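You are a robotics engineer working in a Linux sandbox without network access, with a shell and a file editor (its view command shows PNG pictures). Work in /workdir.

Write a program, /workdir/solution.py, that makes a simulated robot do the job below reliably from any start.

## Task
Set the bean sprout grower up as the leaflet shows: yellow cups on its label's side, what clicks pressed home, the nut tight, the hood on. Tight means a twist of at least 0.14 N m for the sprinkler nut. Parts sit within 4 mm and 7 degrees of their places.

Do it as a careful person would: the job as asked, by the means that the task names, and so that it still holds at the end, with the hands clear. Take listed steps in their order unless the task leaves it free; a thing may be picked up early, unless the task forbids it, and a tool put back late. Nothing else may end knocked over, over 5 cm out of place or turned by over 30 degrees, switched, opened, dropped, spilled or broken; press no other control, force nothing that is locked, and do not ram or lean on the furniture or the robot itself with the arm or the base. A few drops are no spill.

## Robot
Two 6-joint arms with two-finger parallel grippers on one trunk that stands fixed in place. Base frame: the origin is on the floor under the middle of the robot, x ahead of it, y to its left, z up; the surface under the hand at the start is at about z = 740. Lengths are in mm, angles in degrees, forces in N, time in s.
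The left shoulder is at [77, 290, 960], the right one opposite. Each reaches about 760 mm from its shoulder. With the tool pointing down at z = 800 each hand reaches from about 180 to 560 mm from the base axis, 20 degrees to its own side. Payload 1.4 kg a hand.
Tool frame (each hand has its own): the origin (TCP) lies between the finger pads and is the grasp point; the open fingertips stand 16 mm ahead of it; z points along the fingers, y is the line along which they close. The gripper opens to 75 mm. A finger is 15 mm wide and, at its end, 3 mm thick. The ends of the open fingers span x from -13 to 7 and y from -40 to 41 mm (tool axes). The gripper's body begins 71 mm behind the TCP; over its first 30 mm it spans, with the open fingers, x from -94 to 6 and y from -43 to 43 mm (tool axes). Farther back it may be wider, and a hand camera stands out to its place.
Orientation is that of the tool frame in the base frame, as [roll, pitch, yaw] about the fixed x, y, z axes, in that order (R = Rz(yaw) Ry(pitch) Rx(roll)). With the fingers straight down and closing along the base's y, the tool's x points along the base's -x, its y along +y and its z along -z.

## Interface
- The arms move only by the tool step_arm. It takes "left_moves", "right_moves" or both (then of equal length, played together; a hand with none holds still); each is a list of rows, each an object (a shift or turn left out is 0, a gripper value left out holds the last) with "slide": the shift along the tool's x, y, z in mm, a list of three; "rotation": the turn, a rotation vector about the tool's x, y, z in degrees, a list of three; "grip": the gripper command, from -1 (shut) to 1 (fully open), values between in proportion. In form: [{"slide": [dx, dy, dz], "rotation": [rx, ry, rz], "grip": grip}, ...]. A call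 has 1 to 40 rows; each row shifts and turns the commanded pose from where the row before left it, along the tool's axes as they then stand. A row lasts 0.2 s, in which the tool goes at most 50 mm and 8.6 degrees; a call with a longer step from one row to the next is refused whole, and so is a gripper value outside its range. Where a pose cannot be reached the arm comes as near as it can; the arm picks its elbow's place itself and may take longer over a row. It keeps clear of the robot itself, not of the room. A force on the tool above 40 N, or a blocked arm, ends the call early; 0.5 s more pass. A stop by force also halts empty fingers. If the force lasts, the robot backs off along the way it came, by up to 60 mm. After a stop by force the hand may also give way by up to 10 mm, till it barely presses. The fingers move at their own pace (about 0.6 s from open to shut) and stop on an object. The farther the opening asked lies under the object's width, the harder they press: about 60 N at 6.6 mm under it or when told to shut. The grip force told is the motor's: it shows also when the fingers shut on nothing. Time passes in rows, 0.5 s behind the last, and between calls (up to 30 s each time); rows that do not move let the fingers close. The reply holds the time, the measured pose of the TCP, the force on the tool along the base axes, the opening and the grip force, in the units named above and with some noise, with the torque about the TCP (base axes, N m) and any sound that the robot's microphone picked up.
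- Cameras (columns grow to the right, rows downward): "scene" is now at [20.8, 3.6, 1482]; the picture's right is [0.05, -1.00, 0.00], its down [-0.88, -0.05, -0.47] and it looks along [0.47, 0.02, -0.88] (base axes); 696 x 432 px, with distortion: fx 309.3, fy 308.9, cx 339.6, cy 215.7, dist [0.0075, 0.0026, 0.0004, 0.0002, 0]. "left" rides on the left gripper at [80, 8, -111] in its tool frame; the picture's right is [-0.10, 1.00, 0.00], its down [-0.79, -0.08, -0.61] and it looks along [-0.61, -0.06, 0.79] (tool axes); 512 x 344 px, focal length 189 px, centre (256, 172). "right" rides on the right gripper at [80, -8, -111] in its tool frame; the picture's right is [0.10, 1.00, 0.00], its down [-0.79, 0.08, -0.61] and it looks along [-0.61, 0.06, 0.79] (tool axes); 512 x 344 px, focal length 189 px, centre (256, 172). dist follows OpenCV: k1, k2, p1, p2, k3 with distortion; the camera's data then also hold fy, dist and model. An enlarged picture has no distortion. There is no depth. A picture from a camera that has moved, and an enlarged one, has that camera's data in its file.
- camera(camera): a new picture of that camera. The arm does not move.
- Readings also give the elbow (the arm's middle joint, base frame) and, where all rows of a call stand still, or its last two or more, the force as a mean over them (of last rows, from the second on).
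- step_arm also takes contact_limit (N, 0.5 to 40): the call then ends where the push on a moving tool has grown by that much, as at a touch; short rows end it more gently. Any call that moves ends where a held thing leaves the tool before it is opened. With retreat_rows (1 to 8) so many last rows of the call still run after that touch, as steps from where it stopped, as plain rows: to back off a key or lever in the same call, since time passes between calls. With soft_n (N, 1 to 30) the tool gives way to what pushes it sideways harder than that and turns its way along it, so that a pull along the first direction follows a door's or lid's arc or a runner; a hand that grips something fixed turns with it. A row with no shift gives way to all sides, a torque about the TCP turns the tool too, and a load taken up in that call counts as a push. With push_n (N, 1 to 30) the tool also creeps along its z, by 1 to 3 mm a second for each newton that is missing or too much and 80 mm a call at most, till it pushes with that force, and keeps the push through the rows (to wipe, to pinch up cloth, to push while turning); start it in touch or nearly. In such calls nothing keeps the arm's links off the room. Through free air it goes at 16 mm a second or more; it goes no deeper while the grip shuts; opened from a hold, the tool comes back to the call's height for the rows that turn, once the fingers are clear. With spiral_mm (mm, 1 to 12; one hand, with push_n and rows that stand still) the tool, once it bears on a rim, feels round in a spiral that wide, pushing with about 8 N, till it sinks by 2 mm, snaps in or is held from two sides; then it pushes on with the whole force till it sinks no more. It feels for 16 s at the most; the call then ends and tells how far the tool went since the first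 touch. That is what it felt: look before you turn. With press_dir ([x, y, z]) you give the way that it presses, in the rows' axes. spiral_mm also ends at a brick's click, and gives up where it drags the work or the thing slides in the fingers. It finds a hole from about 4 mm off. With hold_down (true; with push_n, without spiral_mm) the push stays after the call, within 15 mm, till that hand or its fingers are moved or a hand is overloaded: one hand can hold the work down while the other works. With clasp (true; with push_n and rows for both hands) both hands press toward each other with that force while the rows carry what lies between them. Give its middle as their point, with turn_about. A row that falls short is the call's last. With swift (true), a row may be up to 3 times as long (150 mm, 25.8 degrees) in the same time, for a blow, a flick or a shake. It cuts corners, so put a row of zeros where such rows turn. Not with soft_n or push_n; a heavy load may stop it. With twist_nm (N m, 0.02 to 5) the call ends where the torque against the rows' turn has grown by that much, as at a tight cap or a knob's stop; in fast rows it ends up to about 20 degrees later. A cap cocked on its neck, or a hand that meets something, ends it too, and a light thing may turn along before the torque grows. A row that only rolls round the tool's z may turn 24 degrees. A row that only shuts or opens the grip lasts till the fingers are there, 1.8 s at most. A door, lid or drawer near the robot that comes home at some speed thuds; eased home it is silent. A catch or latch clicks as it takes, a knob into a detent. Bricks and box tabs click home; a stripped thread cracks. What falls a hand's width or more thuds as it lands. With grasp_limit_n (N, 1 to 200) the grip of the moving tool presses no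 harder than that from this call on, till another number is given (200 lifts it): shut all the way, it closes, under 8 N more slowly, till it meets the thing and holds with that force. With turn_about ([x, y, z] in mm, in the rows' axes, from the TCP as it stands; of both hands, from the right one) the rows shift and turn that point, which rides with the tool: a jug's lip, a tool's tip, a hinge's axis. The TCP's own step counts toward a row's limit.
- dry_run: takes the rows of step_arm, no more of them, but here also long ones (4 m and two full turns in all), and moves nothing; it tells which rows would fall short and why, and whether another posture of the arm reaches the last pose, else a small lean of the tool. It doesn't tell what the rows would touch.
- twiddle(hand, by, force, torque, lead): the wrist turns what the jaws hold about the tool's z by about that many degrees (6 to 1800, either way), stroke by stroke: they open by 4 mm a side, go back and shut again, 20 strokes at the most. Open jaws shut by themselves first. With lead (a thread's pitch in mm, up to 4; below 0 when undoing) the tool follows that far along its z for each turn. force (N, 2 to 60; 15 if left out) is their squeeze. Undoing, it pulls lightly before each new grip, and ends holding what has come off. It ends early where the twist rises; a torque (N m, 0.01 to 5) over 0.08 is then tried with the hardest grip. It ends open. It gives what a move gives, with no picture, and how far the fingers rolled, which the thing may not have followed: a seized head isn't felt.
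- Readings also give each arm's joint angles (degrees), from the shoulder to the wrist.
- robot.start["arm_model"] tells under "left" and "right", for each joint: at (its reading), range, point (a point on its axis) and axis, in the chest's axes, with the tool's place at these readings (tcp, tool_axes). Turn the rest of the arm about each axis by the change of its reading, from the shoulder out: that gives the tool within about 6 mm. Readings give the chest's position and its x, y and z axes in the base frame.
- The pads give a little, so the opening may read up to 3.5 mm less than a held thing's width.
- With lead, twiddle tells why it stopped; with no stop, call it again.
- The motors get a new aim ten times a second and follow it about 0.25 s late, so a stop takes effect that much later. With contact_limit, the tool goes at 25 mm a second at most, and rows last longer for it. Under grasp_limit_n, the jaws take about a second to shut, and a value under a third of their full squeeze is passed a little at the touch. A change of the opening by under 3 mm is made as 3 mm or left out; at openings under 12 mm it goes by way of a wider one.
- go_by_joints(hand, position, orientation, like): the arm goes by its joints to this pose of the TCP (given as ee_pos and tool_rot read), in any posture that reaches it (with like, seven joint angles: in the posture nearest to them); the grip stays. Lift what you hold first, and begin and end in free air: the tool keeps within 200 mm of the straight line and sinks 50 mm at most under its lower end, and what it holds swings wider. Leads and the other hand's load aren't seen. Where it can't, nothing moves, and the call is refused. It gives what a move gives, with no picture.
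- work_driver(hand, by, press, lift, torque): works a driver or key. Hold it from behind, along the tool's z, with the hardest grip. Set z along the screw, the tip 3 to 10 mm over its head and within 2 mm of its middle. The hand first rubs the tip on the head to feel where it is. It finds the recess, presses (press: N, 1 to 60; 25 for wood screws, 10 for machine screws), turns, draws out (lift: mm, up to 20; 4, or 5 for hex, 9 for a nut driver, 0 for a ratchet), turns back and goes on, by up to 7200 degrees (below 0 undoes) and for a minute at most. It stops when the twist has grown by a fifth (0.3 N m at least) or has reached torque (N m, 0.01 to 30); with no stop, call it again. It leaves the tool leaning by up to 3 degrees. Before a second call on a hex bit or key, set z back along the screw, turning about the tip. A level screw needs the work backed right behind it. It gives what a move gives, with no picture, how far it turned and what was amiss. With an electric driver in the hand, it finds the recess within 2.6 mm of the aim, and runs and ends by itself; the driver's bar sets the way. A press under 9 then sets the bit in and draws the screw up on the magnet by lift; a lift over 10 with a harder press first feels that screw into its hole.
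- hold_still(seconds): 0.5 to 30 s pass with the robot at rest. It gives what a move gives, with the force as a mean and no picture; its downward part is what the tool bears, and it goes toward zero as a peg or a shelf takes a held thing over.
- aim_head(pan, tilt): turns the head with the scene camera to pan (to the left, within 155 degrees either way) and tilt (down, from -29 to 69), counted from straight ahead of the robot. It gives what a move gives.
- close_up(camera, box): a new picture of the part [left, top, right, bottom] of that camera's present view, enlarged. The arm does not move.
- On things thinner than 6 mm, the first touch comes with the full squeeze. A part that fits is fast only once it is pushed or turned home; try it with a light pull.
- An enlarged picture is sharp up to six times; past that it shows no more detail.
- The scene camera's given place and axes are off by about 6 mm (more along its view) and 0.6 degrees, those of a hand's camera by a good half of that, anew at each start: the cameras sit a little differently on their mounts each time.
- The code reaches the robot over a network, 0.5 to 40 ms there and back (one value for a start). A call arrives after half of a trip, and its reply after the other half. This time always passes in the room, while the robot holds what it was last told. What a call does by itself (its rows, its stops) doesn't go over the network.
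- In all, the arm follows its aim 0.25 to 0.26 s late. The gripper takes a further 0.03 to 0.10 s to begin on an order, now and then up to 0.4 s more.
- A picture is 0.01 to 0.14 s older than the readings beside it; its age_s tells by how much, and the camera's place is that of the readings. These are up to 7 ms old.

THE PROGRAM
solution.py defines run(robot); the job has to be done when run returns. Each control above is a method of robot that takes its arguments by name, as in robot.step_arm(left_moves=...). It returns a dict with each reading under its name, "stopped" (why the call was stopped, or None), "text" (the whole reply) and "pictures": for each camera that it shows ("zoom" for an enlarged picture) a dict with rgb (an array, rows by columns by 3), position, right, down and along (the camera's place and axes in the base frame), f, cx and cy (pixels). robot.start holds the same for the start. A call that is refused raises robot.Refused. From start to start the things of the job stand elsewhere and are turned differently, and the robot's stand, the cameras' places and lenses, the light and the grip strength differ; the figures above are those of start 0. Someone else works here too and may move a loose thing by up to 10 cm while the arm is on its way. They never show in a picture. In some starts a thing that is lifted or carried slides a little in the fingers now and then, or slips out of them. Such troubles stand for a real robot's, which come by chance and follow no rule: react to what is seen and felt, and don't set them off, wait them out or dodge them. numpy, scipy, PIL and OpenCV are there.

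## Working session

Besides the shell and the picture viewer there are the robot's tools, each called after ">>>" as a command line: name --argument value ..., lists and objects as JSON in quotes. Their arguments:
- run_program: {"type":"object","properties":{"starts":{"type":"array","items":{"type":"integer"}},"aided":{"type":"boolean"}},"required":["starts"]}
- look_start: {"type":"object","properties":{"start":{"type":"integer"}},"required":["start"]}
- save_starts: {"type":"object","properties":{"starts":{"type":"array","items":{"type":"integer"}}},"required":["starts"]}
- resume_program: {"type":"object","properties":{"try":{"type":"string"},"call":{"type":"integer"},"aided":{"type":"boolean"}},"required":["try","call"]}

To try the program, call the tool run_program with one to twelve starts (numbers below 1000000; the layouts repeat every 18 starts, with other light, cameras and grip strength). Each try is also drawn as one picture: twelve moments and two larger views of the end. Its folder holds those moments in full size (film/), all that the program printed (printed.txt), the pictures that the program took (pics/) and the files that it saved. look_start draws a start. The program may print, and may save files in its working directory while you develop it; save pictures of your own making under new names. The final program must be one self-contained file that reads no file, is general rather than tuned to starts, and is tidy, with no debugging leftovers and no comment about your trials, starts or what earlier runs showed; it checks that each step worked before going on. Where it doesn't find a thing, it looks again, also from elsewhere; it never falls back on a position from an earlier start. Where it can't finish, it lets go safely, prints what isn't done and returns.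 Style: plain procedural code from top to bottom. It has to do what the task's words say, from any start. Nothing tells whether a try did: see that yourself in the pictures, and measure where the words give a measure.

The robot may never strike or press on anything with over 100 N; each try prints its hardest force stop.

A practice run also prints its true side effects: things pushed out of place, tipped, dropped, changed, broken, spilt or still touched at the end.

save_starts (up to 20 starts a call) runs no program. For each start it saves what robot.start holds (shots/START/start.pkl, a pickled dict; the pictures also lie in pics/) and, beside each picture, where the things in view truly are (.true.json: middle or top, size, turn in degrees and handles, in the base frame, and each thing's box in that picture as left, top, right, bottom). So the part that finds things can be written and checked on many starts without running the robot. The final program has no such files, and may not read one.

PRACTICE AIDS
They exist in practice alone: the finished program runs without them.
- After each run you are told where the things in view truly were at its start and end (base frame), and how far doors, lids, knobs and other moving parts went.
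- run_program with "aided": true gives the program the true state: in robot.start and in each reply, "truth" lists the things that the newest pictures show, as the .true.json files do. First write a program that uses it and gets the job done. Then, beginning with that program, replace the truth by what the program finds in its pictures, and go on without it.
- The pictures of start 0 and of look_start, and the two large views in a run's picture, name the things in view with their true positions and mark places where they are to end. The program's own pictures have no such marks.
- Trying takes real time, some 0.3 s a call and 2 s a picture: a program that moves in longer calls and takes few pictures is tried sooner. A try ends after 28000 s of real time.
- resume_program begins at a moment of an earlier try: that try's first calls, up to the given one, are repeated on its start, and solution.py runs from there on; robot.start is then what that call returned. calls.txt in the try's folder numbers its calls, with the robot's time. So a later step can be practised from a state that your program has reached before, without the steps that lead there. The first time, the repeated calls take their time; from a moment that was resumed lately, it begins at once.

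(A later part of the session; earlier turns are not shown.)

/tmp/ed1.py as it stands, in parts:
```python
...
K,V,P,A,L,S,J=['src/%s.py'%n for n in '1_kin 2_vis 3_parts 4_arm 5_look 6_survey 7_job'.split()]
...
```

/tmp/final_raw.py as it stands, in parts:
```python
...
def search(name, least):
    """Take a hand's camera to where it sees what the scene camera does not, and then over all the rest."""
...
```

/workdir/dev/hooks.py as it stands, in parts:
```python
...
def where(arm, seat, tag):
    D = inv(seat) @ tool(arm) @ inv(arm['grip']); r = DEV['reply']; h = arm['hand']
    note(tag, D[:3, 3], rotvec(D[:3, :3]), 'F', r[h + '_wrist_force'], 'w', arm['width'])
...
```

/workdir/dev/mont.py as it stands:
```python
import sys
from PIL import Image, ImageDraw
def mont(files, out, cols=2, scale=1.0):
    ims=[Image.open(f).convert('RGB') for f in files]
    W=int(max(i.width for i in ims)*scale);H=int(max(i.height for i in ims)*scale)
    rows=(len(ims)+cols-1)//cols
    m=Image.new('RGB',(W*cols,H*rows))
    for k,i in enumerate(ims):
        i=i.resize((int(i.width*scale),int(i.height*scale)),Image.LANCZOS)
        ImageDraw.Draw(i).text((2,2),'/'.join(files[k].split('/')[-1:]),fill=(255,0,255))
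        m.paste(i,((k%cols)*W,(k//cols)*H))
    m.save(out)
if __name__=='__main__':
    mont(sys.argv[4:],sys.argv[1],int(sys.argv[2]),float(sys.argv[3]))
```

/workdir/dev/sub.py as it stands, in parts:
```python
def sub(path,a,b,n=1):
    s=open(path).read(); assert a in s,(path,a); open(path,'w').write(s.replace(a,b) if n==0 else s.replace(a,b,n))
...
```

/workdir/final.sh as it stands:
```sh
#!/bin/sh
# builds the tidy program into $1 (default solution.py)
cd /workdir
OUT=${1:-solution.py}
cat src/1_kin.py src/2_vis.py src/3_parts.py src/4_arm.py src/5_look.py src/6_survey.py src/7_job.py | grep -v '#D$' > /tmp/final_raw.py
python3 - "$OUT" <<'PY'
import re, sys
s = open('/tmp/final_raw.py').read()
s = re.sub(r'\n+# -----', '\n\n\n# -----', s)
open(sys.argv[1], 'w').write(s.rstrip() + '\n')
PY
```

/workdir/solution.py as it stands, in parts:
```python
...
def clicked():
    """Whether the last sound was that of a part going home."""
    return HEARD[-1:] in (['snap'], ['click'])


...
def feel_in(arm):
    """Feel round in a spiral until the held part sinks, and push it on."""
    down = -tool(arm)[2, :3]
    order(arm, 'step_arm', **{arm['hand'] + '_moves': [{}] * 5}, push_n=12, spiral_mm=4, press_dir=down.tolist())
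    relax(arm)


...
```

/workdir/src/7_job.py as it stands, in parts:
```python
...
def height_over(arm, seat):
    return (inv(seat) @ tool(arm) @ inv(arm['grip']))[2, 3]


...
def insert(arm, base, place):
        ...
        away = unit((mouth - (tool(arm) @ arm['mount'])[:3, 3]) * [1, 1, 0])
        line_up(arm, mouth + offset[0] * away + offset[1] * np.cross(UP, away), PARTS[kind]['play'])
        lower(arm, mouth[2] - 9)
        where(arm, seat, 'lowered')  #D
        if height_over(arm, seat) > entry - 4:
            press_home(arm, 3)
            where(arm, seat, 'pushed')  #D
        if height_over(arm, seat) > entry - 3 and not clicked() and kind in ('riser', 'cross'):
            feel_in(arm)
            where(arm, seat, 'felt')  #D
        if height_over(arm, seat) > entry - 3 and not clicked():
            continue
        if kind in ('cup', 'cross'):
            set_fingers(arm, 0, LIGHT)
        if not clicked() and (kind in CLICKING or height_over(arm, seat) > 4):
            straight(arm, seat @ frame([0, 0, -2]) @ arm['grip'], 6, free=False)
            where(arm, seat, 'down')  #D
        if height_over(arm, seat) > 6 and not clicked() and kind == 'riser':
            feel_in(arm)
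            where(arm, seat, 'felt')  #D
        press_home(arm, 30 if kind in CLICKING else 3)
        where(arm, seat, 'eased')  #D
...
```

View /tmp/m.png

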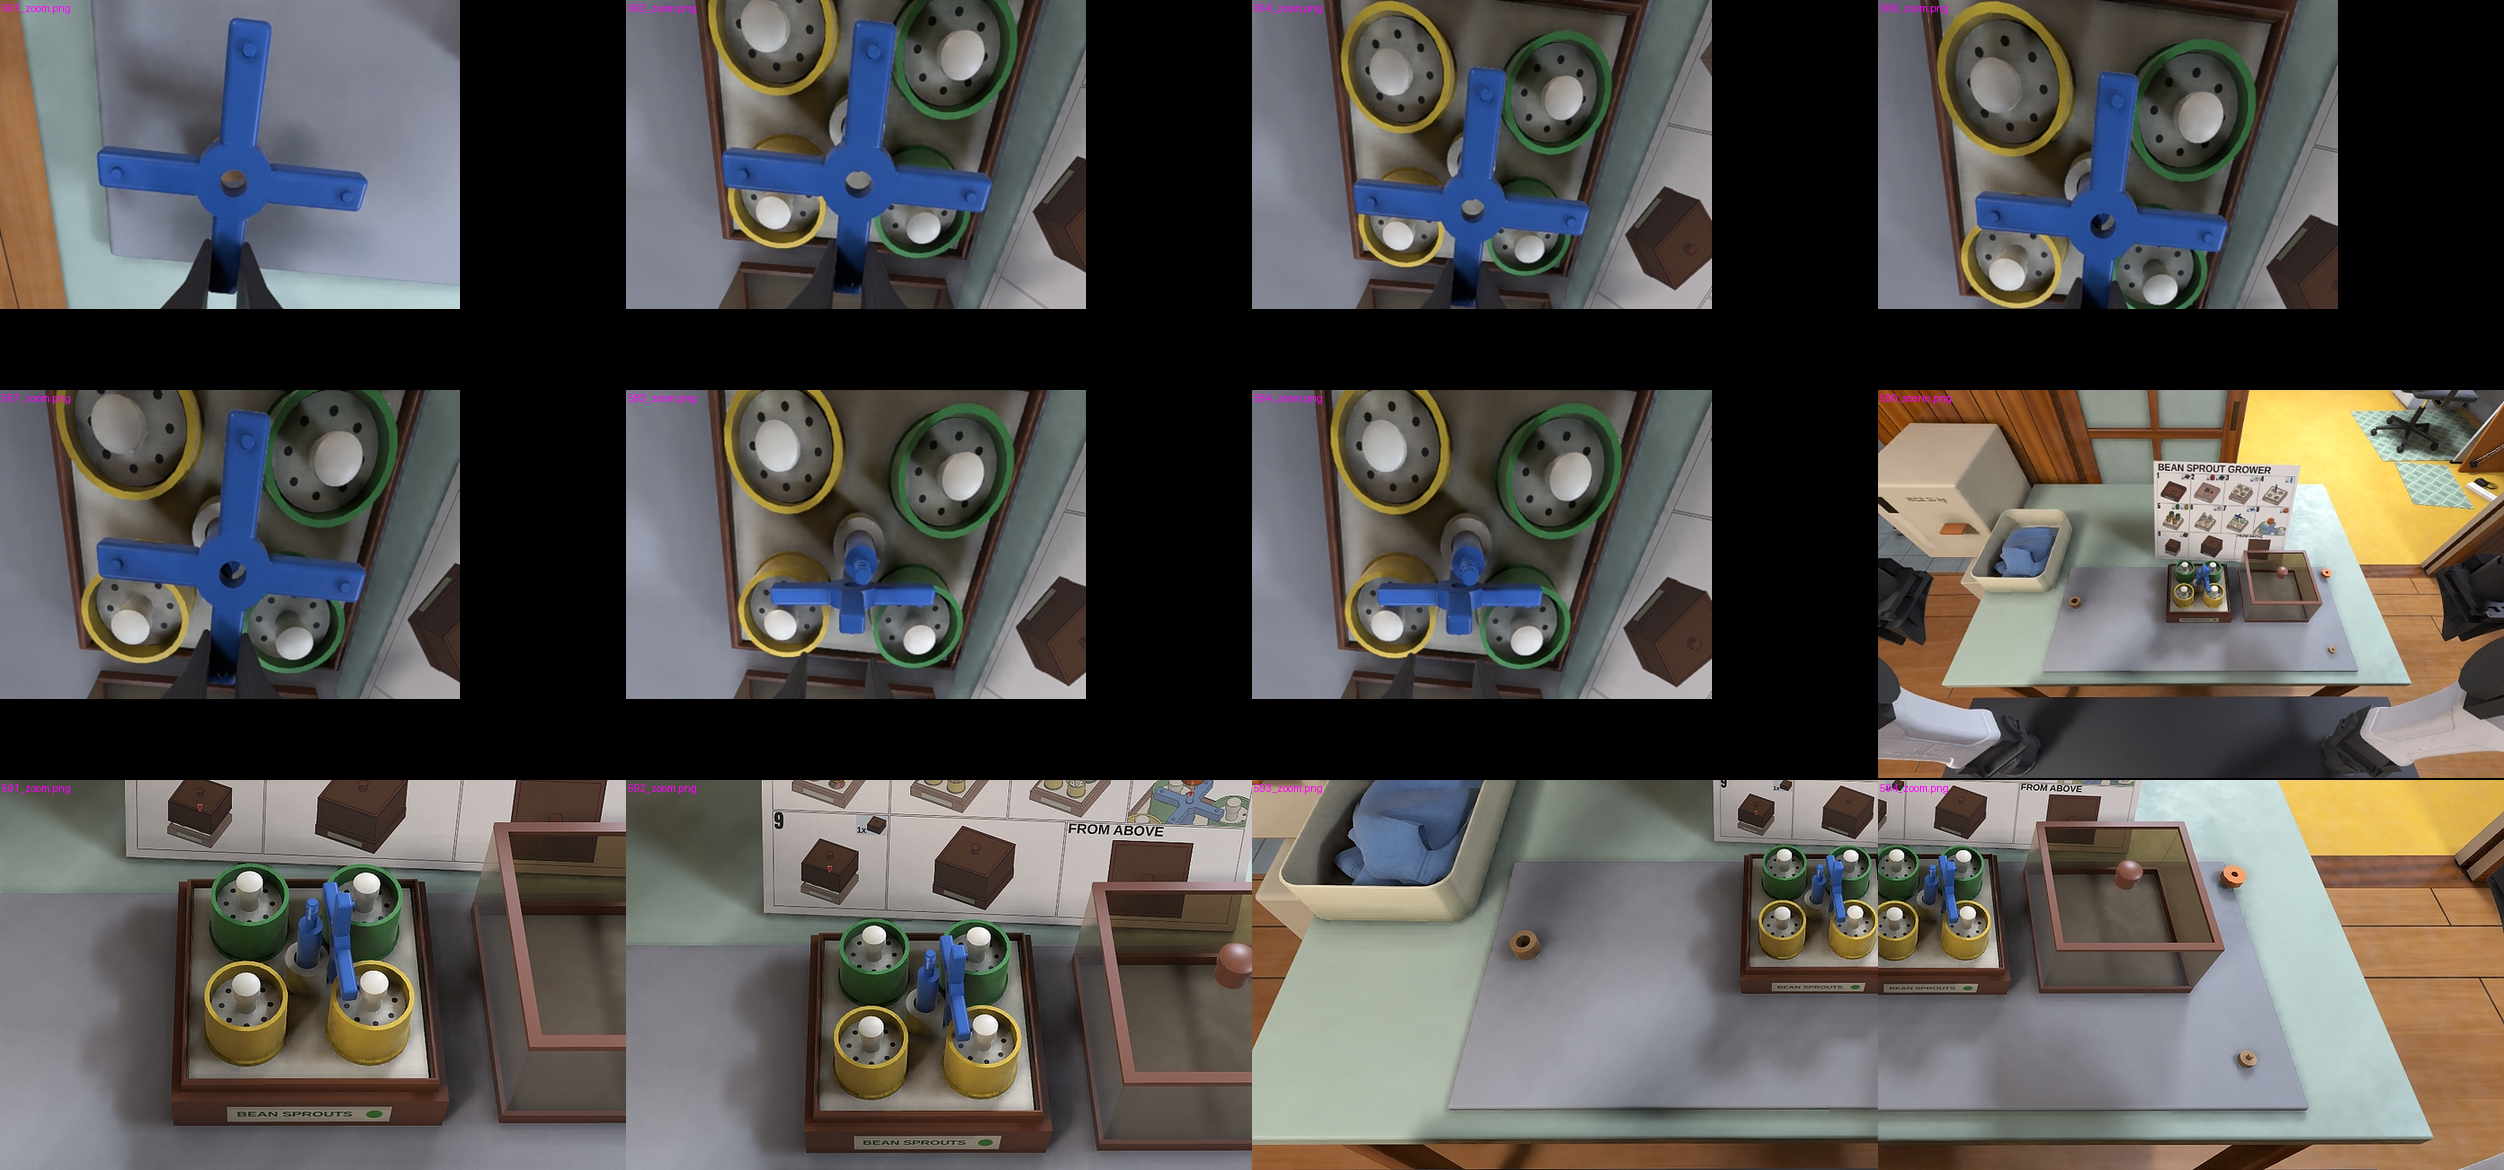

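```bash
cd /workdir; for f in runs/0[456]*_start*/printed.txt; do awk -v f=$f '/===== cross/{on=1} /===== nut/{on=0} on && /lowered|pushed|felt|down|eased|TROUBLE|stuck/{print f": "$0}' $f | cut -c1-190 > /tmp/one.txt; if grep -q felt /tmp/one.txt; then sed 's#runs/##; s#/printed.txt##' /tmp/one.txt | head -9; fi; done | head -150; sed -n '/^def where/,/^def /p' src/*.py dev/*.py | head -20
```

```text
def where(arm, seat, tag):
    D = inv(seat) @ tool(arm) @ inv(arm['grip']); r = DEV['reply']; h = arm['hand']
    note(tag, D[:3, 3], rotvec(D[:3, :3]), 'F', r[h + '_wrist_force'], 'w', arm['width'])
def show(tag, view, items, blockers, score, *more):
```

```bash
cd /workdir; ls runs | tail -60 | tr '\n' ' '; ls runs/056_start*/ | head -20; grep -l felt runs/*/printed.txt runs/*/*.txt 2>/dev/null | sort -u | tail -30
```

```text
052_start117 052_start119 052_start123 052_start127 052_start128 052_start131 052_start135 052_start137 052_start141 052_start145 052_start146 053_start148 053_start150 053_start153 053_start154 053_start156 053_start158 053_start159 053_start160 053_start161 053_start162 053_start163 053_start164 054_start163 055_start150 056_start165 056_start166 056_start167 056_start168 056_start169 056_start170 056_start171 056_start173 056_start175 056_start178 056_start179 056_start181 057_start179 058_start179 059_start160 059_start161 059_start178 059_start196 059_start197 059_start214 060_start179 061_start179 062_start179 063_start197 064_start160 065_start182 065_start183 065_start186 065_start190 065_start192 065_start194 065_start195 065_start198 065_start215 065_start232 runs/056_start165/:
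calls.txt
film
film.png
fits.pkl
lag.txt
pics
printed.txt
solution.py
state_0100_drain_cap.pkl
state_0132_pump.pkl
state_0164_deck.pkl
state_0201_riser.pkl
state_0231_far_left_cup.pkl
state_0261_far_right_cup.pkl
state_0296_near_left_cup.pkl
state_0330_near_right_cup.pkl
state_0372_far_left_weight.pkl
state_0435_far_right_weight.pkl
state_0498_near_left_weight.pkl
runs/052_start117/trace.txt
runs/052_start119/trace.txt
runs/052_start123/trace.txt
runs/052_start127/trace.txt
runs/052_start128/trace.txt
runs/052_start131/trace.txt
runs/052_start135/trace.txt
runs/052_start137/trace.txt
runs/052_start141/trace.txt
runs/052_start145/trace.txt
runs/052_start146/trace.txt
runs/053_start148/trace.txt
runs/053_start150/trace.txt
runs/053_start153/trace.txt
runs/053_start154/trace.txt
runs/053_start156/trace.txt
runs/053_start158/trace.txt
runs/053_start159/trace.txt
runs/053_start161/trace.txt
runs/053_start162/trace.txt
runs/053_start163/trace.txt
runs/053_start164/trace.txt
runs/054_start163/trace.txt
runs/056_start165/trace.txt
runs/056_start166/trace.txt
runs/056_start167/trace.txt
runs/056_start171/trace.txt
runs/056_start173/trace.txt
runs/056_start175/trace.txt
runs/056_start181/trace.txt
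```

```bash
cd /workdir; n=0; for f in runs/0[45]*_start*/trace.txt; do awk -v f=$f '/===== cross/{on=1} /===== nut/{on=0} on && /felt|down|TROUBLE|stuck|placed/{print f": "$0}' $f | cut -c1-170 > /tmp/one.txt; if [ -s /tmp/one.txt ]; then n=$((n+1)); fi; if grep -q "felt\|TROUBLE" /tmp/one.txt; then sed 's#runs/##; s#/trace.txt##' /tmp/one.txt | head -7; fi; done | head -120; grep -l "===== cross" runs/0[45]*_start*/trace.txt | wc -l
```

```text
040_start20: [556 1085s] felt [ 0.1  -0.84 -0.3 ] [ 0.88 -2.79 -0.69] F [-0.7, -1.2, -0.9] w 10.5
040_start20: [557 1086s] down [1.76 0.4  6.13] [-0.71 -0.56  0.03] F [-2.4, -5.0, -0.5] w 10.5
040_start20: [559 1106s] felt [ 1.55 -1.95 -2.28] [-3.57 -1.01  1.02] F [0.1, -1.3, 1.5] w 10.5
040_start20: [565 1111s] v262 placed 0.79 [ 2.34  0.46 -0.24] [-0.2   0.33  0.41]
040_start22: [439 754s] felt [-1.84 -2.33 -1.89] [-2.76 -0.02 -0.5 ] F [-0.1, -0.3, 2.5] w 10.6
040_start22: [440 755s] down [ 0.45 -0.71 -0.73] [-0.86  0.02  0.24] F [-3.2, 1.7, 0.0] w 10.6
040_start22: [446 760s] v184 placed 0.67 [ 0.51  1.   -0.69] [-0.38 -0.16 -0.02]
040_start24: [578 935s] felt [ 7.37  0.29 25.56] [10.32 -2.98  3.22] F [3.1, 1.1, 2.8] w 10.8
040_start24: [593 958s] down [ 0.98 -0.25  0.68] [-0.01  0.06  0.43] F [-0.7, 0.1, 1.9] w 10.8
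040_start24: [599 963s] v222 placed 0.62 [-2.14  0.81  0.32] [-0.26  0.79  0.69]
040_start26: [434 737s] felt [-0.92 -3.1  -0.33] [ 1.57 -3.45  0.66] F [0.4, 0.8, 1.4] w 10.8
040_start26: [435 738s] down [ 1.01 -1.12 -0.81] [-0.55 -0.74 -0.19] F [-4.1, -3.4, 0.5] w 10.8
040_start26: [441 744s] v196 placed 0.76 [0.48 1.11 0.29] [-0.28 -0.31 -0.41]
040_start28: [480 812s] felt [8.42 3.58 1.59] [ 2.86 -1.6  -1.63] F [0.5, 0.3, 2.8] w 10.8
040_start28: [481 814s] down [2.67 1.96 0.18] [ 0.78 -0.83 -0.34] F [-4.2, -2.4, 0.6] w 10.8
040_start28: [487 819s] v192 placed 0.57 [0.27 0.83 0.23] [-0.72 -0.25  3.51]
040_start31: [517 852s] felt [ 1.94 -5.43 17.41] [ 0.14 -2.2  -0.65] F [-2.0, -1.8, -0.7] w 10.7
040_start31: [518 854s] down [ 2.51 -5.79 15.48] [-1.54 -0.52  0.71] F [1.0, 1.2, 10.7] w 10.7
040_start31: [520 861s] felt [  0.19 -11.12   8.88] [-3.42 -0.75  0.12] F [-0.7, -1.7, 0.3] w 10.7
040_start31: [531 878s] felt [-1.49 -5.59 19.97] [ 8.2  -0.93 -1.91] F [-2.4, -1.2, 1.6] w 10.7
040_start31: [532 879s] down [ 0.25 -3.25 17.08] [-1.57 -0.02  0.41] F [0.3, 1.3, 6.7] w 10.7
040_start31: [534 893s] felt [-1.08 -5.06  3.26] [-4.86 -0.19  0.86] F [-0.9, 0.3, 2.4] w 10.7
040_start31: [540 898s] v198 placed 0.67 [ 2.71 -1.05 -0.24] [0.21 1.18 2.59]
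040_start32: [480 859s] felt [ 1.54 -4.09 20.83] [-3.91 -1.63 -0.41] F [-0.1, -0.1, 2.2] w 11.0
040_start32: [481 861s] down [ 1.58 -5.67 19.43] [-2.41 -1.18  0.05] F [-5.7, -2.6, 5.0] w 11.0
040_start32: [483 879s] felt [ 4.56 -7.37 18.6 ] [-6.6  -2.25 -0.54] F [-0.4, -1.2, 1.6] w 10.8
040_start32: [498 901s] down [ 1.1  -0.54  0.22] [0.06 0.14 0.38] F [4.6, 2.7, 1.6] w 10.8
040_start32: [504 906s] v205 placed 0.70 [ 0.73 -1.2  -0.29] [0.12 0.81 0.33]
040_start34: [487 828s] felt [ 4.34  0.49 -1.34] [-0.69 -3.39 -0.26] F [-0.1, 0.6, 4.0] w 10.8
040_start34: [488 829s] down [ 3.01 -1.8  -0.63] [ 0.04 -0.85 -0.42] F [-4.1, -5.2, -0.8] w 10.8
040_start34: [494 834s] v225 placed 0.63 [ 1.2  -1.13 -1.38] [-0.12 -0.04  3.27]
040_start35: [507 845s] felt [ 8.    8.29 17.77] [ 6.5  -6.88 -2.9 ] F [2.1, 1.4, 1.3] w 10.7
040_start35: [508 847s] down [ 7.68  5.36 15.14] [ 1.73 -2.75 -0.12] F [-5.7, -4.3, 0.2] w 10.7
040_start35: [510 865s] felt [ 9.07 10.69 16.32] [  3.82 -10.01   0.04] F [3.0, 3.2, 1.2] w 10.7
040_start35: [524 899s] felt [ 2.64  4.91 25.38] [ 5.17 -2.84 10.68] F [-0.4, -0.3, 1.4] w 10.7
040_start35: [524 899s] TROUBLE the cross has slid too far in the fingers
040_start35: [575 997s] felt [ 3.16  1.12 -0.67] [ 3.17 -4.56  2.67] F [-2.5, -2.8, 0.6] w 10.7
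040_start35: [576 999s] down [0.54 1.48 1.21] [-0.01 -0.2  -0.17] F [-6.4, -5.9, -0.2] w 10.7
041_start37: [263 420s] felt [ 1.78 -1.21 -1.11] [ 1.38 -0.61 -1.81] F [-1.4, -1.7, -1.4] w 11.0
041_start37: [264 422s] down [ 1.18 -1.71  0.08] [-0.1  -0.33 -0.46] F [4.8, 4.0, -0.2] w 11.0
041_start37: [272 428s] v101 placed 0.81 [-0.23  0.46 -0.87] [-0.22  0.08  0.1 ]
041_start46: [249 419s] felt [ 2.22  6.68 24.35] [10.63 -5.36  0.89] F [0.9, -0.7, 1.8] w 11.0
041_start46: [267 461s] felt [ 3.47  4.87 26.09] [11.4  -7.32  1.42] F [0.4, -1.2, 2.6] w 11.0
041_start46: [284 500s] felt [ 0.58  8.82 26.68] [ 9.21 -6.09  2.12] F [-0.1, -1.0, 1.4] w 11.0
041_start46: [297 519s] down [1.98 1.13 1.  ] [ 0.01 -0.45  0.21] F [0.4, -0.4, 2.0] w 11.0
041_start46: [305 526s] v114 placed 0.82 [ 0.47  0.02 -0.48] [-0.02  0.23  0.11]
041_start47: [166 269s] felt [ 5.34 -9.41 26.5 ] [-8.15 -3.94 -1.53] F [-1.9, -1.0, 1.1] w 10.8
041_start47: [182 292s] down [ 1.05 -1.17  0.31] [-0.58  0.44  0.25] F [3.9, 4.0, 1.5] w 10.8
041_start47: [190 299s] v083 placed 0.43 [-0.33 -0.13 -0.27] [-1.81  0.75  1.12]
041_start48: [169 284s] felt [-2.29 -1.49 -2.31] [ 3.66 -1.73 -2.37] F [4.7, 3.1, 2.8] w 10.8
041_start48: [170 285s] down [-0.77 -0.34 -1.79] [ 0.22  0.04 -0.3 ] F [6.3, 2.9, 0.5] w 10.8
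041_start48: [178 292s] v078 placed 0.78 [-0.36  0.68  0.11] [-0.49  0.52 -0.5 ]
041_start53: [246 410s] felt [-0.58  6.77 24.63] [ 9.24 -7.57  7.69] F [-1.0, -0.7, 1.1] w 10.8
041_start53: [254 420s] down [ 1.91 -0.02 -0.32] [0.52 0.36 0.1 ] F [6.1, 0.1, 2.0] w 10.8
041_start53: [262 426s] v099 placed 0.82 [ 0.5   0.57 -0.79] [-0.01 -0.34  0.37]
044_start60: [455 698s] felt [ 4.23  0.8  -0.67] [ 1.26 -3.17  0.88] F [-2.9, -1.4, 3.4] w 10.9
044_start60: [464 706s] v208 placed 0.41 [-0.51  0.47 -0.57] [-0.68  0.7   0.83]
044_start63: [475 750s] felt [-1.04 -2.35 -1.68] [ 1.41 -0.76 -0.41] F [2.3, 1.1, 1.9] w 10.8
044_start63: [484 759s] v212 placed 0.78 [0.35 0.57 0.23] [-0.09  0.21 -0.37]
044_start64: [450 725s] felt [ 1.84  8.79 25.55] [ 6.66 -4.73  0.65] F [-2.0, -1.6, -0.4] w 10.9
044_start64: [460 745s] felt [ 1.35 -0.28 -0.39] [6.19 0.27 1.11] F [-3.1, -1.0, -0.9] w 10.9
044_start64: [469 753s] v205 placed 0.78 [ 2.36  1.87 -0.37] [0.09 1.07 1.57]
044_start66: [461 742s] felt [-0.41 -2.16 -2.05] [-1.02 -0.18  0.56] F [-3.2, -2.1, -0.7] w 10.7
044_start66: [470 751s] v202 placed 0.81 [0.34 0.4  0.34] [-0.23 -0.42  1.04]
044_start67: [446 734s] felt [ 0.93  5.89 25.5 ] [ 6.77 -2.48  0.61] F [-0.2, -1.1, 1.2] w 10.9
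044_start67: [453 744s] down [ 0.79 -0.55  0.94] [ 0.03 -0.27 -0.29] F [-0.5, -1.1, 0.7] w 11.7
044_start67: [461 752s] v204 placed 0.81 [-0.34 -1.11 -0.37] [-0.24 -0.01 -0.62]
044_start69: [505 817s] felt [ 0.25  3.65 -1.08] [ 6.54  2.45 -1.88] F [5.0, 0.2, 3.2] w 11.0
044_start69: [514 825s] v222 placed 0.75 [0.33 1.55 0.31] [-0.37  0.2  -5.27]
044_start71: [466 742s] felt [ 1.6   7.05 30.15] [14.06 -5.23  7.24] F [1.4, -0.8, 1.0] w 10.7
044_start71: [479 778s] felt [ 1.59  4.86 29.24] [12.31 -7.4   4.46] F [-1.7, -0.2, 0.6] w 10.7
044_start71: [495 818s] felt [ 6.51 12.95 27.6 ] [10.26 -6.03  0.7 ] F [1.0, -0.1, 2.1] w 10.7
044_start71: [505 849s] felt [ 2.35 10.5  26.98] [ 9.7  -6.82  1.46] F [1.4, 0.9, 1.2] w 10.7
044_start71: [518 884s] felt [ 0.16  2.02 25.8 ] [ 12.07 -11.84   5.78] F [4.3, 0.1, 0.9] w 10.7
044_start71: [537 929s] felt [ 4.79 10.66 27.55] [ 9.44 -7.18  1.2 ] F [1.9, -0.5, 2.0] w 10.7
044_start71: [537 929s] TROUBLE the cross does not go in
047_start73: [439 697s] felt [ 0.79 -1.89 23.9 ] [-2.55 -3.56  0.07] F [0.6, 1.0, 2.6] w 10.8
047_start73: [448 709s] down [ 0.44 -1.34  0.11] [-0.07 -0.13 -0.29] F [4.8, 3.6, 1.9] w 11.4
047_start73: [456 716s] v207 placed 0.76 [ 0.59 -1.08  0.02] [-0.11 -0.31 -0.46]
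047_start76: [451 699s] felt [ 5.79  7.8  25.91] [ 7.49 -4.24  1.65] F [-0.7, 1.0, 2.2] w 10.8
047_start76: [460 712s] down [ 0.38  1.77 -0.26] [0.33 0.03 0.21] F [-1.1, -1.0, 4.1] w 11.5
047_start76: [468 719s] v226 placed 0.66 [ 2.86 -0.38 -0.77] [ 0.15  0.23 -0.26]
047_start78: [457 708s] felt [11.74  6.05 25.71] [ 4.92 -9.69 -1.77] F [-2.9, -2.4, -0.3] w 10.5
047_start78: [465 719s] down [ 2.86  1.15 -0.22] [ 0.2  -0.53 -0.26] F [5.1, 4.8, 1.1] w 11.3
047_start78: [473 726s] v206 placed 0.72 [ 1.13 -0.24 -0.18] [0.43 0.49 0.9 ]
047_start79: [471 758s] felt [ 6.49  3.37 25.59] [ 7.93 -3.33 -0.12] F [-3.2, -1.6, -0.6] w 10.8
047_start79: [482 789s] felt [ 3.01  3.   24.21] [ 5.05 -4.89  0.01] F [2.5, -0.5, 4.5] w 10.8
047_start79: [498 828s] felt [ 1.34  5.14 24.83] [ 5.33 -3.8  -2.27] F [-2.6, -0.9, 0.8] w 10.8
047_start79: [514 853s] down [ 2.21  0.16 -1.82] [-0.02 -0.34  0.29] F [-0.3, -1.4, 1.4] w 11.9
047_start79: [522 861s] v220 placed 0.80 [ 1.53 -1.37 -1.1 ] [0.47 0.75 0.3 ]
047_start83: [484 768s] felt [ 4.61  8.49 25.5 ] [ 8.84 -3.88  0.99] F [0.8, -1.3, 1.9] w 10.9
047_start83: [502 794s] down [-0.02  0.94  0.53] [ 0.19  0.02 -0.02] F [6.8, 0.6, 1.5] w 11.8
047_start83: [510 801s] v210 placed 0.77 [ 0.86 -0.06 -0.47] [-0.33  0.87 -0.06]
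047_start86: [496 767s] felt [ 2.04  0.65 -1.43] [ 1.27 -2.27  1.01] F [-0.8, 0.3, -0.3] w 11.0
047_start86: [505 777s] v218 placed 0.75 [ 2.22  1.   -0.3 ] [-0.17  0.51  0.96]
047_start87: [473 767s] felt [2.87 0.91 8.23] [ 1.56 -1.66 -1.44] F [-1.8, -1.0, 2.1] w 11.1
047_start87: [475 769s] down [ 0.88 -0.26 -1.43] [-0.17 -0.09 -0.18] F [-6.1, -2.0, -1.5] w 11.6
047_start87: [483 776s] v215 placed 0.77 [ 1.29 -0.95 -0.28] [ 0.42  0.73 -0.13]
047_start93: [527 845s] felt [ 0.28  0.55 24.36] [-1.67 -1.75 -2.14] F [0.9, -0.9, 2.0] w 10.7
047_start93: [536 857s] down [-0.93 -1.87 -0.15] [-0.86  0.42 -0.08] F [4.5, 3.3, 2.5] w 11.3
047_start93: [544 864s] v228 placed 0.79 [ 0.6  -0.59  0.54] [0.24 0.2  0.2 ]
050_start100: [436 695s] felt [ 0.93 -0.49 -0.71] [4.06 0.13 2.65] F [-1.8, -0.7, 0.3] w 10.8
050_start100: [445 703s] v201 placed 0.76 [1.66 0.94 0.93] [0.25 0.81 2.45]
050_start102: [459 736s] felt [-0.65 -2.66 -2.27] [-1.79  0.09  0.46] F [-4.4, -3.4, -1.7] w 10.8
050_start102: [468 744s] v209 placed 0.78 [ 0.06 -0.22  0.43] [-0.21 -0.28  0.45]
050_start103: [427 696s] felt [ 0.08  4.03 24.07] [ 8.2  -6.64  2.73] F [0.4, -0.9, 2.2] w 10.8
050_start103: [443 736s] felt [ 0.86  5.41 24.81] [ 7.65 -2.65 -0.17] F [-0.6, -1.5, 2.3] w 10.8
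050_start103: [458 773s] felt [ 3.26  7.77 25.45] [ 7.72 -5.87  1.07] F [-0.1, -1.1, 3.6] w 10.8
050_start103: [466 784s] down [ 2.32 -0.11 -1.59] [-0.13 -0.31  0.52] F [0.9, 0.5, 1.9] w 11.8
050_start103: [474 791s] v209 placed 0.80 [ 2.09  0.54 -0.18] [-0.37  0.64  0.7 ]
050_start106: [469 761s] felt [ 5.76  5.65 25.39] [13.11 -7.51  5.64] F [-2.0, -1.0, -0.6] w 11.2
050_start106: [485 801s] felt [ 1.8  10.17 26.47] [ 9.83 -6.47  2.82] F [-1.8, -1.8, 1.3] w 11.2
050_start106: [497 835s] felt [ 0.82  6.46 25.97] [ 9.26 -7.97  2.19] F [0.5, 0.0, 0.0] w 11.2
050_start106: [512 872s] felt [ 1.33 10.34 26.34] [ 9.5  -4.82  1.12] F [2.3, 0.8, 2.4] w 11.2
050_start106: [526 908s] felt [ 0.13  2.6  24.96] [ 8.16 -3.66 -0.06] F [2.9, -0.1, 1.9] w 11.2
050_start106: [539 942s] felt [ 3.48 10.04 26.6 ] [ 9.01 -4.93  0.86] F [3.8, -0.8, 2.5] w 11.2
050_start106: [539 942s] TROUBLE the cross does not go in
050_start107: [454 731s] felt [ 4.95 10.27 26.06] [12.48 -7.69  2.13] F [-3.7, -1.8, 0.4] w 10.8
050_start107: [463 743s] down [1.47 0.29 0.72] [ 0.39 -0.72  0.06] F [0.3, -0.3, 1.8] w 11.6
050_start107: [471 750s] v210 placed 0.79 [ 1.71  1.45 -0.83] [-0.44  1.04 -0.14]
85
```

```bash
cd /workdir; python3 - <<'E'
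import glob,re
for f in sorted(glob.glob('runs/04[4-9]*_start*/trace.txt')+glob.glob('runs/05*_start*/trace.txt')):
    on=False; L=[]
    for l in open(f):
        if '===== cross' in l: on=True
        if '===== nut' in l: on=False
        if on and re.search('lowered|pushed|felt|down|eased|TROUBLE|stuck|placed| load ',l): L.append(l.strip())
    for i,l in enumerate(L):
        hit=False
        if 'felt' in l:
            z=float(re.findall(r'\[([^\]]*)\]',l)[1].split()[2])
            hit=4<z<=22
        if 'sit right' in l:
            print(f[5:-10],'SIT'); [print('    ',x[:130]) for x in L[max(i-6,0):i+2]]
        elif hit:
            print(f[5:-10],'MID'); [print('    ',x[:130]) for x in L[i:i+5]]
E
```

```text
047_start87 MID
     [473 767s] felt [2.87 0.91 8.23] [ 1.56 -1.66 -1.44] F [-1.8, -1.0, 2.1] w 11.1
     [475 769s] down [ 0.88 -0.26 -1.43] [-0.17 -0.09 -0.18] F [-6.1, -2.0, -1.5] w 11.6
     [477 772s] eased [ 1.86 -1.26 -1.89] [-0.47 -0.22 -0.29] F [3.7, 0.3, 1.7] w 11.6
     [479 772s] v212 load 0.71 [-0.07 -0.01  0.08] [ 0.14  1.52 -0.17] [0.24 0.14 0.56 0.65 0.92 0.26] 11.6 10.0
     [483 776s] v215 placed 0.77 [ 1.29 -0.95 -0.28] [ 0.42  0.73 -0.13]
053_start163 MID
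     [484 767s] felt [ 2.74 -2.81 20.81] [-0.61 -5.33 -2.29] F [0.1, -0.5, 2.9] w 10.9
     [486 770s] down [ 0.12 -1.68  6.53] [-0.67 -0.3  -0.4 ] F [-2.4, -3.6, 0.7] w 11.9
     [488 773s] eased [-2.52  0.17  3.36] [ 0.06  0.12 -0.58] F [0.2, 0.7, -0.4] w 11.6
     [492 776s] v214 placed 0.43 [ 2.51 -0.22  4.53] [0.42 0.21 1.25]
     [492 776s] TROUBLE the cross does not sit right
053_start163 SIT
     [480 746s] lowered [ 0.52  0.44 25.49] [ 0.45 -2.72 -2.69] F [-5.1, -4.3, 1.5] w 10.9
     [482 748s] pushed [ 0.82  1.04 26.38] [ 0.45 -2.72 -2.69] F [-2.4, -2.0, -0.5] w 10.9
     [484 767s] felt [ 2.74 -2.81 20.81] [-0.61 -5.33 -2.29] F [0.1, -0.5, 2.9] w 10.9
     [486 770s] down [ 0.12 -1.68  6.53] [-0.67 -0.3  -0.4 ] F [-2.4, -3.6, 0.7] w 11.9
     [488 773s] eased [-2.52  0.17  3.36] [ 0.06  0.12 -0.58] F [0.2, 0.7, -0.4] w 11.6
     [492 776s] v214 placed 0.43 [ 2.51 -0.22  4.53] [0.42 0.21 1.25]
     [492 776s] TROUBLE the cross does not sit right
     [500 786s] v217 placed 0.37 [ 0.61 -0.38  0.98] [-0.18 -0.01  0.99]
```

```bash
cd /workdir; python3 - <<'E'
exec(open('/workdir/dev/sub.py').read())
sub('src/7_job.py', """            feel_in(arm)
            where(arm, seat, 'felt')  #D
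        if height_over(arm, seat) > entry - 3 and not clicked():
""", """            feel_in(arm)
            where(arm, seat, 'felt')  #D
            if kind == 'cross' and height_over(arm, seat) > entry / 2:      # it may be wedged, or have swung in the fingers
                continue
        if height_over(arm, seat) > entry - 3 and not clicked():
""")
E
./final.sh; python3 dev/lint.py solution.py; diff solution.py final_v10.py; cp solution.py final_v11.py
```

```text
unused top: []
no docstring: []
1699,1700d1698
<             if kind == 'cross' and height_over(arm, seat) > entry / 2:      # it may be wedged, or have swung in the fingers
<                 continue
```

>>> run_program --starts '[184,185,187]'

```text
start 184: the program ran to its end; ended at 1226 s after 720 calls; force stops 0; side effects: none; picture: runs/066_start184/film.png
truly, at the start (base frame, mm): cup deck middle [430.0, 325.0, 764.0], turned -90.0 degrees; soybean cup middle [268.0, 502.0, 776.0], turned -44.0 degrees; bean weight middle [201.0, 245.0, 764.0], turned -75.0 degrees; soybean cup middle [255.0, -60.0, 776.0], turned -90.0 degrees; bean weight middle [227.0, 176.0, 764.0], turned -111.0 degrees; mung bean cup middle [290.0, -145.0, 776.0], turned 174.0 degrees; bean weight middle [255.0, 101.0, 764.0], turned -90.0 degrees; mung bean cup middle [255.0, 340.0, 776.0], turned -90.0 degrees; bean weight middle [288.0, 25.0, 764.0], turned -4.0 degrees; sprinkler cross middle [255.0, -255.0, 762.0], turned -90.0 degrees; smoked hood middle [430.0, -122.0, 813.0], turned -90.0 degrees; drain cap middle [441.0, -296.0, 759.0], turned 102.0 degrees; water pump middle [575.0, 385.0, 755.0], turned 75.0 degrees; riser pipe middle [400.0, 462.0, 802.0], turned -90.0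 degrees; sprinkler nut middle [509.0, -304.0, 756.0], turned 88.0 degrees; grey sprouter board middle [370.0, 100.0, 754.0], turned -90.0 degrees
truly, at the end (base frame, mm): cup deck middle [429.0, 100.0, 804.0], turned -90.0 degrees; soybean cup middle [390.0, 139.0, 809.0], turned -118.0 degrees; bean weight middle [390.0, 139.0, 837.0], turned -152.0 degrees; soybean cup middle [390.0, 61.0, 809.0], turned -101.0 degrees; bean weight middle [470.0, 62.0, 837.0], turned -50.0 degrees; mung bean cup middle [470.0, 141.0, 809.0], turned 15.0 degrees; bean weight middle [471.0, 140.0, 837.0], turned -41.0 degrees; mung bean cup middle [468.0, 61.0, 809.0], turned -156.0 degrees; bean weight middle [391.0, 60.0, 837.0], turned 22.0 degrees; sprinkler cross middle [431.0, 100.0, 862.0], turned 93.0 degrees; smoked hood middle [429.0, 101.0, 849.0], turned -90.0 degrees; drain cap middle [430.0, 52.0, 765.0], turned 68.0 degrees; water pump middle [430.0, 100.0, 770.0], turned 90.0 degrees; riser pipe middle [430.0, 100.0, 829.0], turned 38.0 degrees; sprinkler nut middle [430.0, 100.0, 875.0], turned -143.0 degrees

start 185: the program ran to its end; ended at 1378 s after 834 calls; force stops 0; side effects: none; picture: runs/066_start185/film.png
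truly, at the start (base frame, mm): cup deck middle [480.0, 225.0, 764.0], turned -90.0 degrees; soybean cup middle [440.0, 475.0, 767.0], turned -102.0 degrees; bean weight middle [305.0, 155.0, 764.0], turned -90.0 degrees; soybean cup middle [305.0, -160.0, 776.0], turned -90.0 degrees; bean weight middle [261.0, 84.0, 764.0], turned -13.0 degrees; mung bean cup middle [305.0, -250.0, 776.0], turned -90.0 degrees; bean weight middle [347.0, 15.0, 764.0], turned 179.0 degrees; mung bean cup middle [286.0, 460.0, 767.0], turned -140.0 degrees; bean weight middle [287.0, -79.0, 764.0], turned 81.0 degrees; sprinkler cross middle [305.0, -355.0, 762.0], turned -90.0 degrees; smoked hood middle [480.0, -222.0, 813.0], turned -90.0 degrees; drain cap middle [547.0, -409.0, 759.0], turned -165.0 degrees; water pump middle [574.0, 348.0, 764.0], turned -45.0 degrees; riser pipe middle [450.0, 362.0, 802.0], turned -90.0 degrees; sprinkler nut middle [566.0, -353.0, 756.0], turned -134.0 degrees; grey sprouter board middle [420.0, 0.0, 754.0], turned -90.0 degrees
truly, at the end (base frame, mm): cup deck middle [479.0, 0.0, 804.0], turned -90.0 degrees; soybean cup middle [438.0, 41.0, 809.0], turned -159.0 degrees; bean weight middle [440.0, -40.0, 837.0], turned -101.0 degrees; soybean cup middle [439.0, -41.0, 809.0], turned -80.0 degrees; bean weight middle [438.0, 40.0, 837.0], turned 4.0 degrees; mung bean cup middle [518.0, -40.0, 809.0], turned -143.0 degrees; bean weight middle [518.0, 40.0, 837.0], turned -165.0 degrees; mung bean cup middle [518.0, 40.0, 809.0], turned 86.0 degrees; bean weight middle [519.0, -39.0, 837.0], turned 67.0 degrees; sprinkler cross middle [480.0, 0.0, 862.0], turned 92.0 degrees; smoked hood middle [478.0, -2.0, 849.0], turned -90.0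 degrees; water pump middle [480.0, 0.0, 770.0], turned -90.0 degrees; riser pipe middle [480.0, 0.0, 829.0], turned 37.0 degrees; sprinkler nut middle [480.0, 0.0, 875.0], turned -39.0 degrees

start 187: the program ran to its end; ended at 1492 s after 816 calls; force stops 0; side effects: none; picture: runs/066_start187/film.png
truly, at the start (base frame, mm): cup deck middle [480.0, 175.0, 764.0], turned -90.0 degrees; soybean cup middle [296.0, 243.0, 776.0], turned 80.0 degrees; bean weight middle [240.0, 122.0, 762.0], turned 55.0 degrees; soybean cup middle [305.0, -210.0, 776.0], turned -90.0 degrees; bean weight middle [336.0, 20.0, 764.0], turned 14.0 degrees; mung bean cup middle [305.0, -300.0, 776.0], turned -90.0 degrees; bean weight middle [243.0, 0.0, 763.0], turned -75.0 degrees; mung bean cup middle [332.0, 436.0, 767.0], turned -14.0 degrees; bean weight middle [277.0, -124.0, 764.0], turned -130.0 degrees; sprinkler cross middle [305.0, -405.0, 762.0], turned -90.0 degrees; smoked hood middle [480.0, -272.0, 813.0], turned -90.0 degrees; drain cap middle [569.0, -413.0, 759.0], turned -156.0 degrees; water pump middle [451.0, 429.0, 755.0], turned -15.0 degrees; riser pipe middle [450.0, 312.0, 802.0], turned -90.0 degrees; sprinkler nut middle [513.0, -470.0, 751.0], turned 120.0 degrees; grey sprouter board middle [420.0, -50.0, 754.0], turned -90.0 degrees
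truly, at the end (base frame, mm): cup deck middle [480.0, -49.0, 804.0], turned -90.0 degrees; soybean cup middle [438.0, -9.0, 809.0], turned 78.0 degrees; bean weight middle [438.0, -9.0, 837.0], turned 122.0 degrees; soybean cup middle [441.0, -88.0, 809.0], turned -82.0 degrees; bean weight middle [519.0, -9.0, 837.0], turned 22.0 degrees; mung bean cup middle [521.0, -90.0, 809.0], turned -123.0 degrees; bean weight middle [441.0, -89.0, 837.0], turned 44.0 degrees; mung bean cup middle [521.0, -9.0, 809.0], turned -143.0 degrees; bean weight middle [521.0, -90.0, 837.0], turned -152.0 degrees; sprinkler cross middle [481.0, -48.0, 862.0], turned 94.0 degrees; smoked hood middle [480.0, -49.0, 849.0], turned -90.0 degrees; drain cap middle [481.0, -97.0, 765.0], turned 120.0 degrees; water pump middle [481.0, -49.0, 770.0], turned 1.0 degrees; riser pipe middle [481.0, -49.0, 829.0], turned 37.0 degrees; sprinkler nut middle [481.0, -49.0, 875.0], turned -64.0 degrees
```

```bash
cd /workdir; for s in 184 185 187; do echo "== $s"; cat runs/066_start$s/printed.txt; done; for s in 182 190 192 194 195 186 183; do echo "== 065 $s"; sort runs/065_start$s/printed.txt | uniq -c | cut -c1-170; done; cmp solution.py final_v11.py && echo same; grep -n "#D\|open(\|truth\|pickle" solution.py | head; python3 dev/mont.py /tmp/m.png 3 0.45 runs/066_start184/film.png runs/066_start185/film.png runs/066_start187/film.png
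```

```text
== 184
== 185
== 187
== 065 182
      1 near left cup: the left arm was stopped: stopped in row 5 (left hand): the held thing left the tool; the commanded pose is now the measured one
      3 nut: the nut is not between the fingers
== 065 190
      1 nut: the nut does not go in
== 065 192
== 065 194
      1 Not done: cross, nut, hood
     15 cross: no cross is found
      1 cross: the cross does not sit right
      1 near left cup: the left arm was stopped: stopped in row 5 (left hand): the held thing left the tool; the commanded pose is now the measured one
== 065 195
      1 deck: the deck is not where it was seen
== 065 186
      2 cross: the cross does not sit right
== 065 183
same
```

View /workdir/runs/066_start185/film.png

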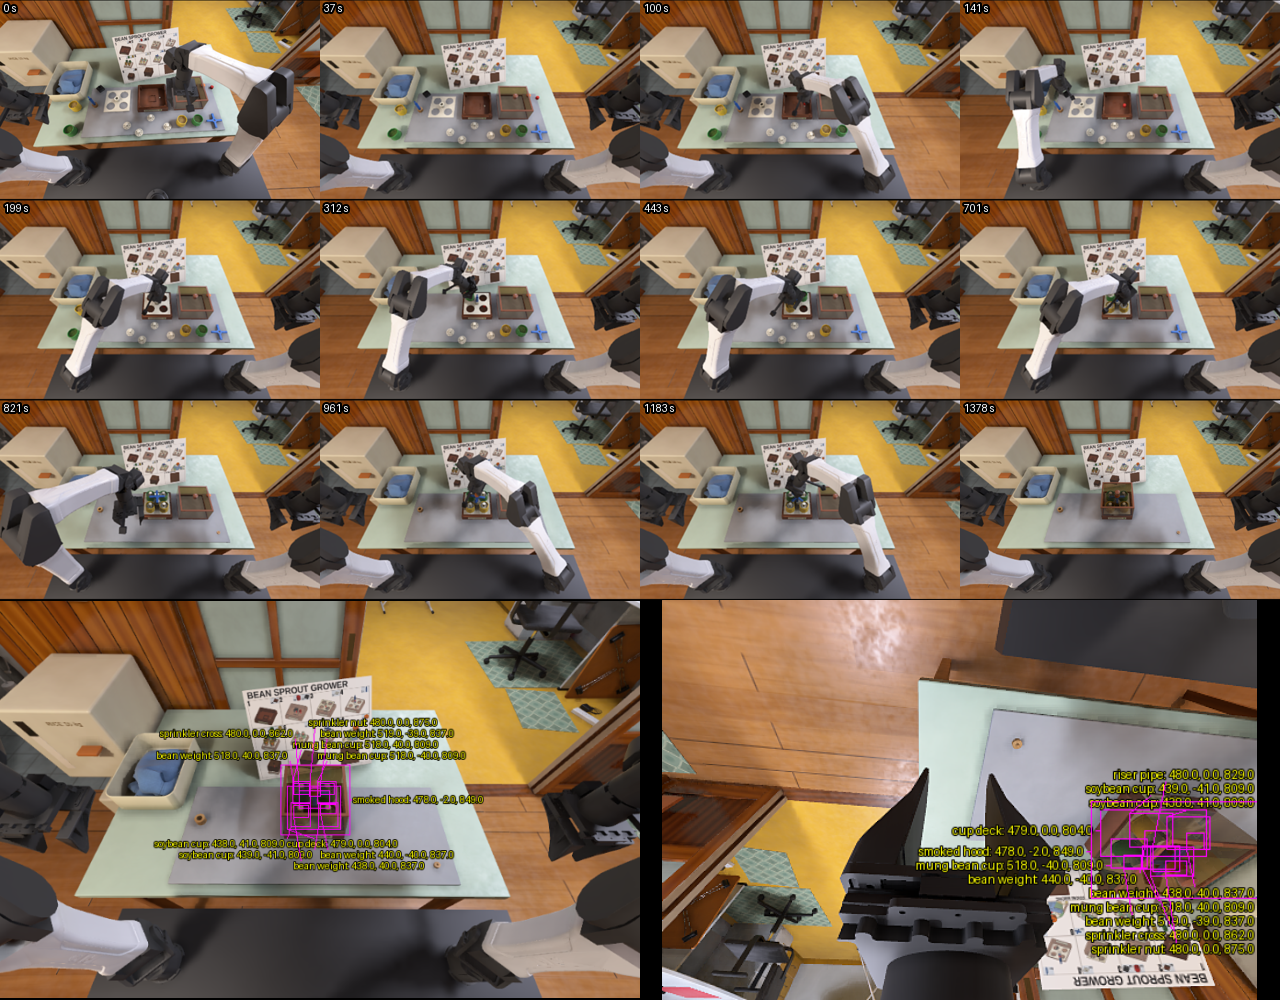

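View /tmp/m.png

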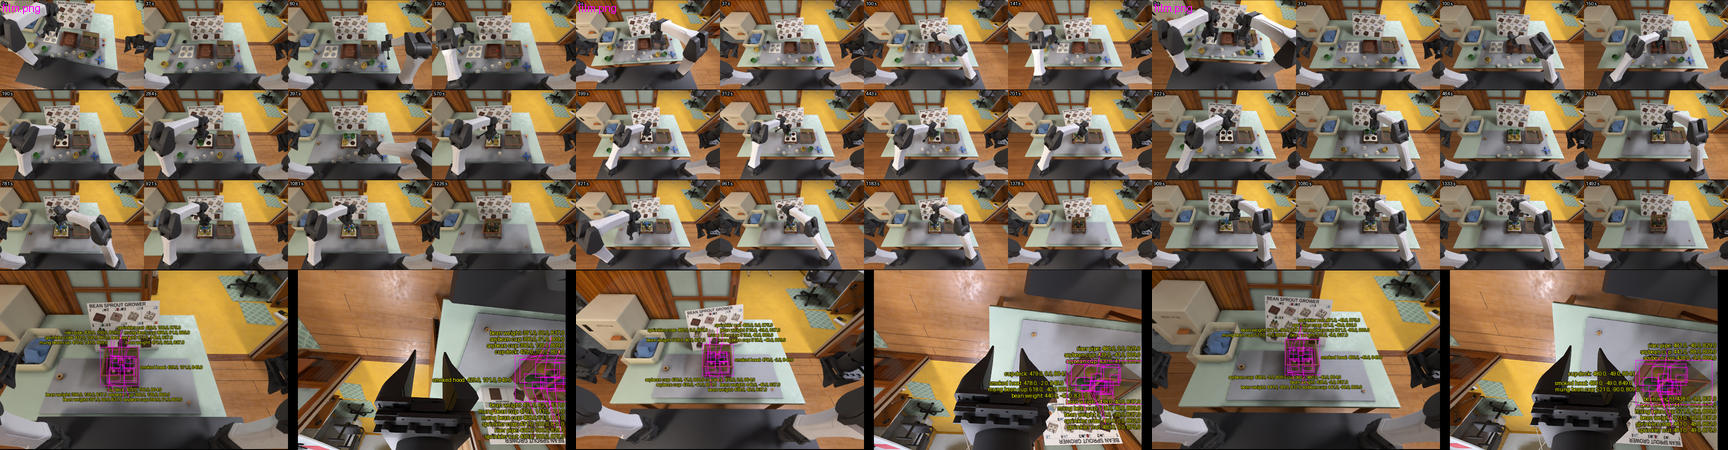

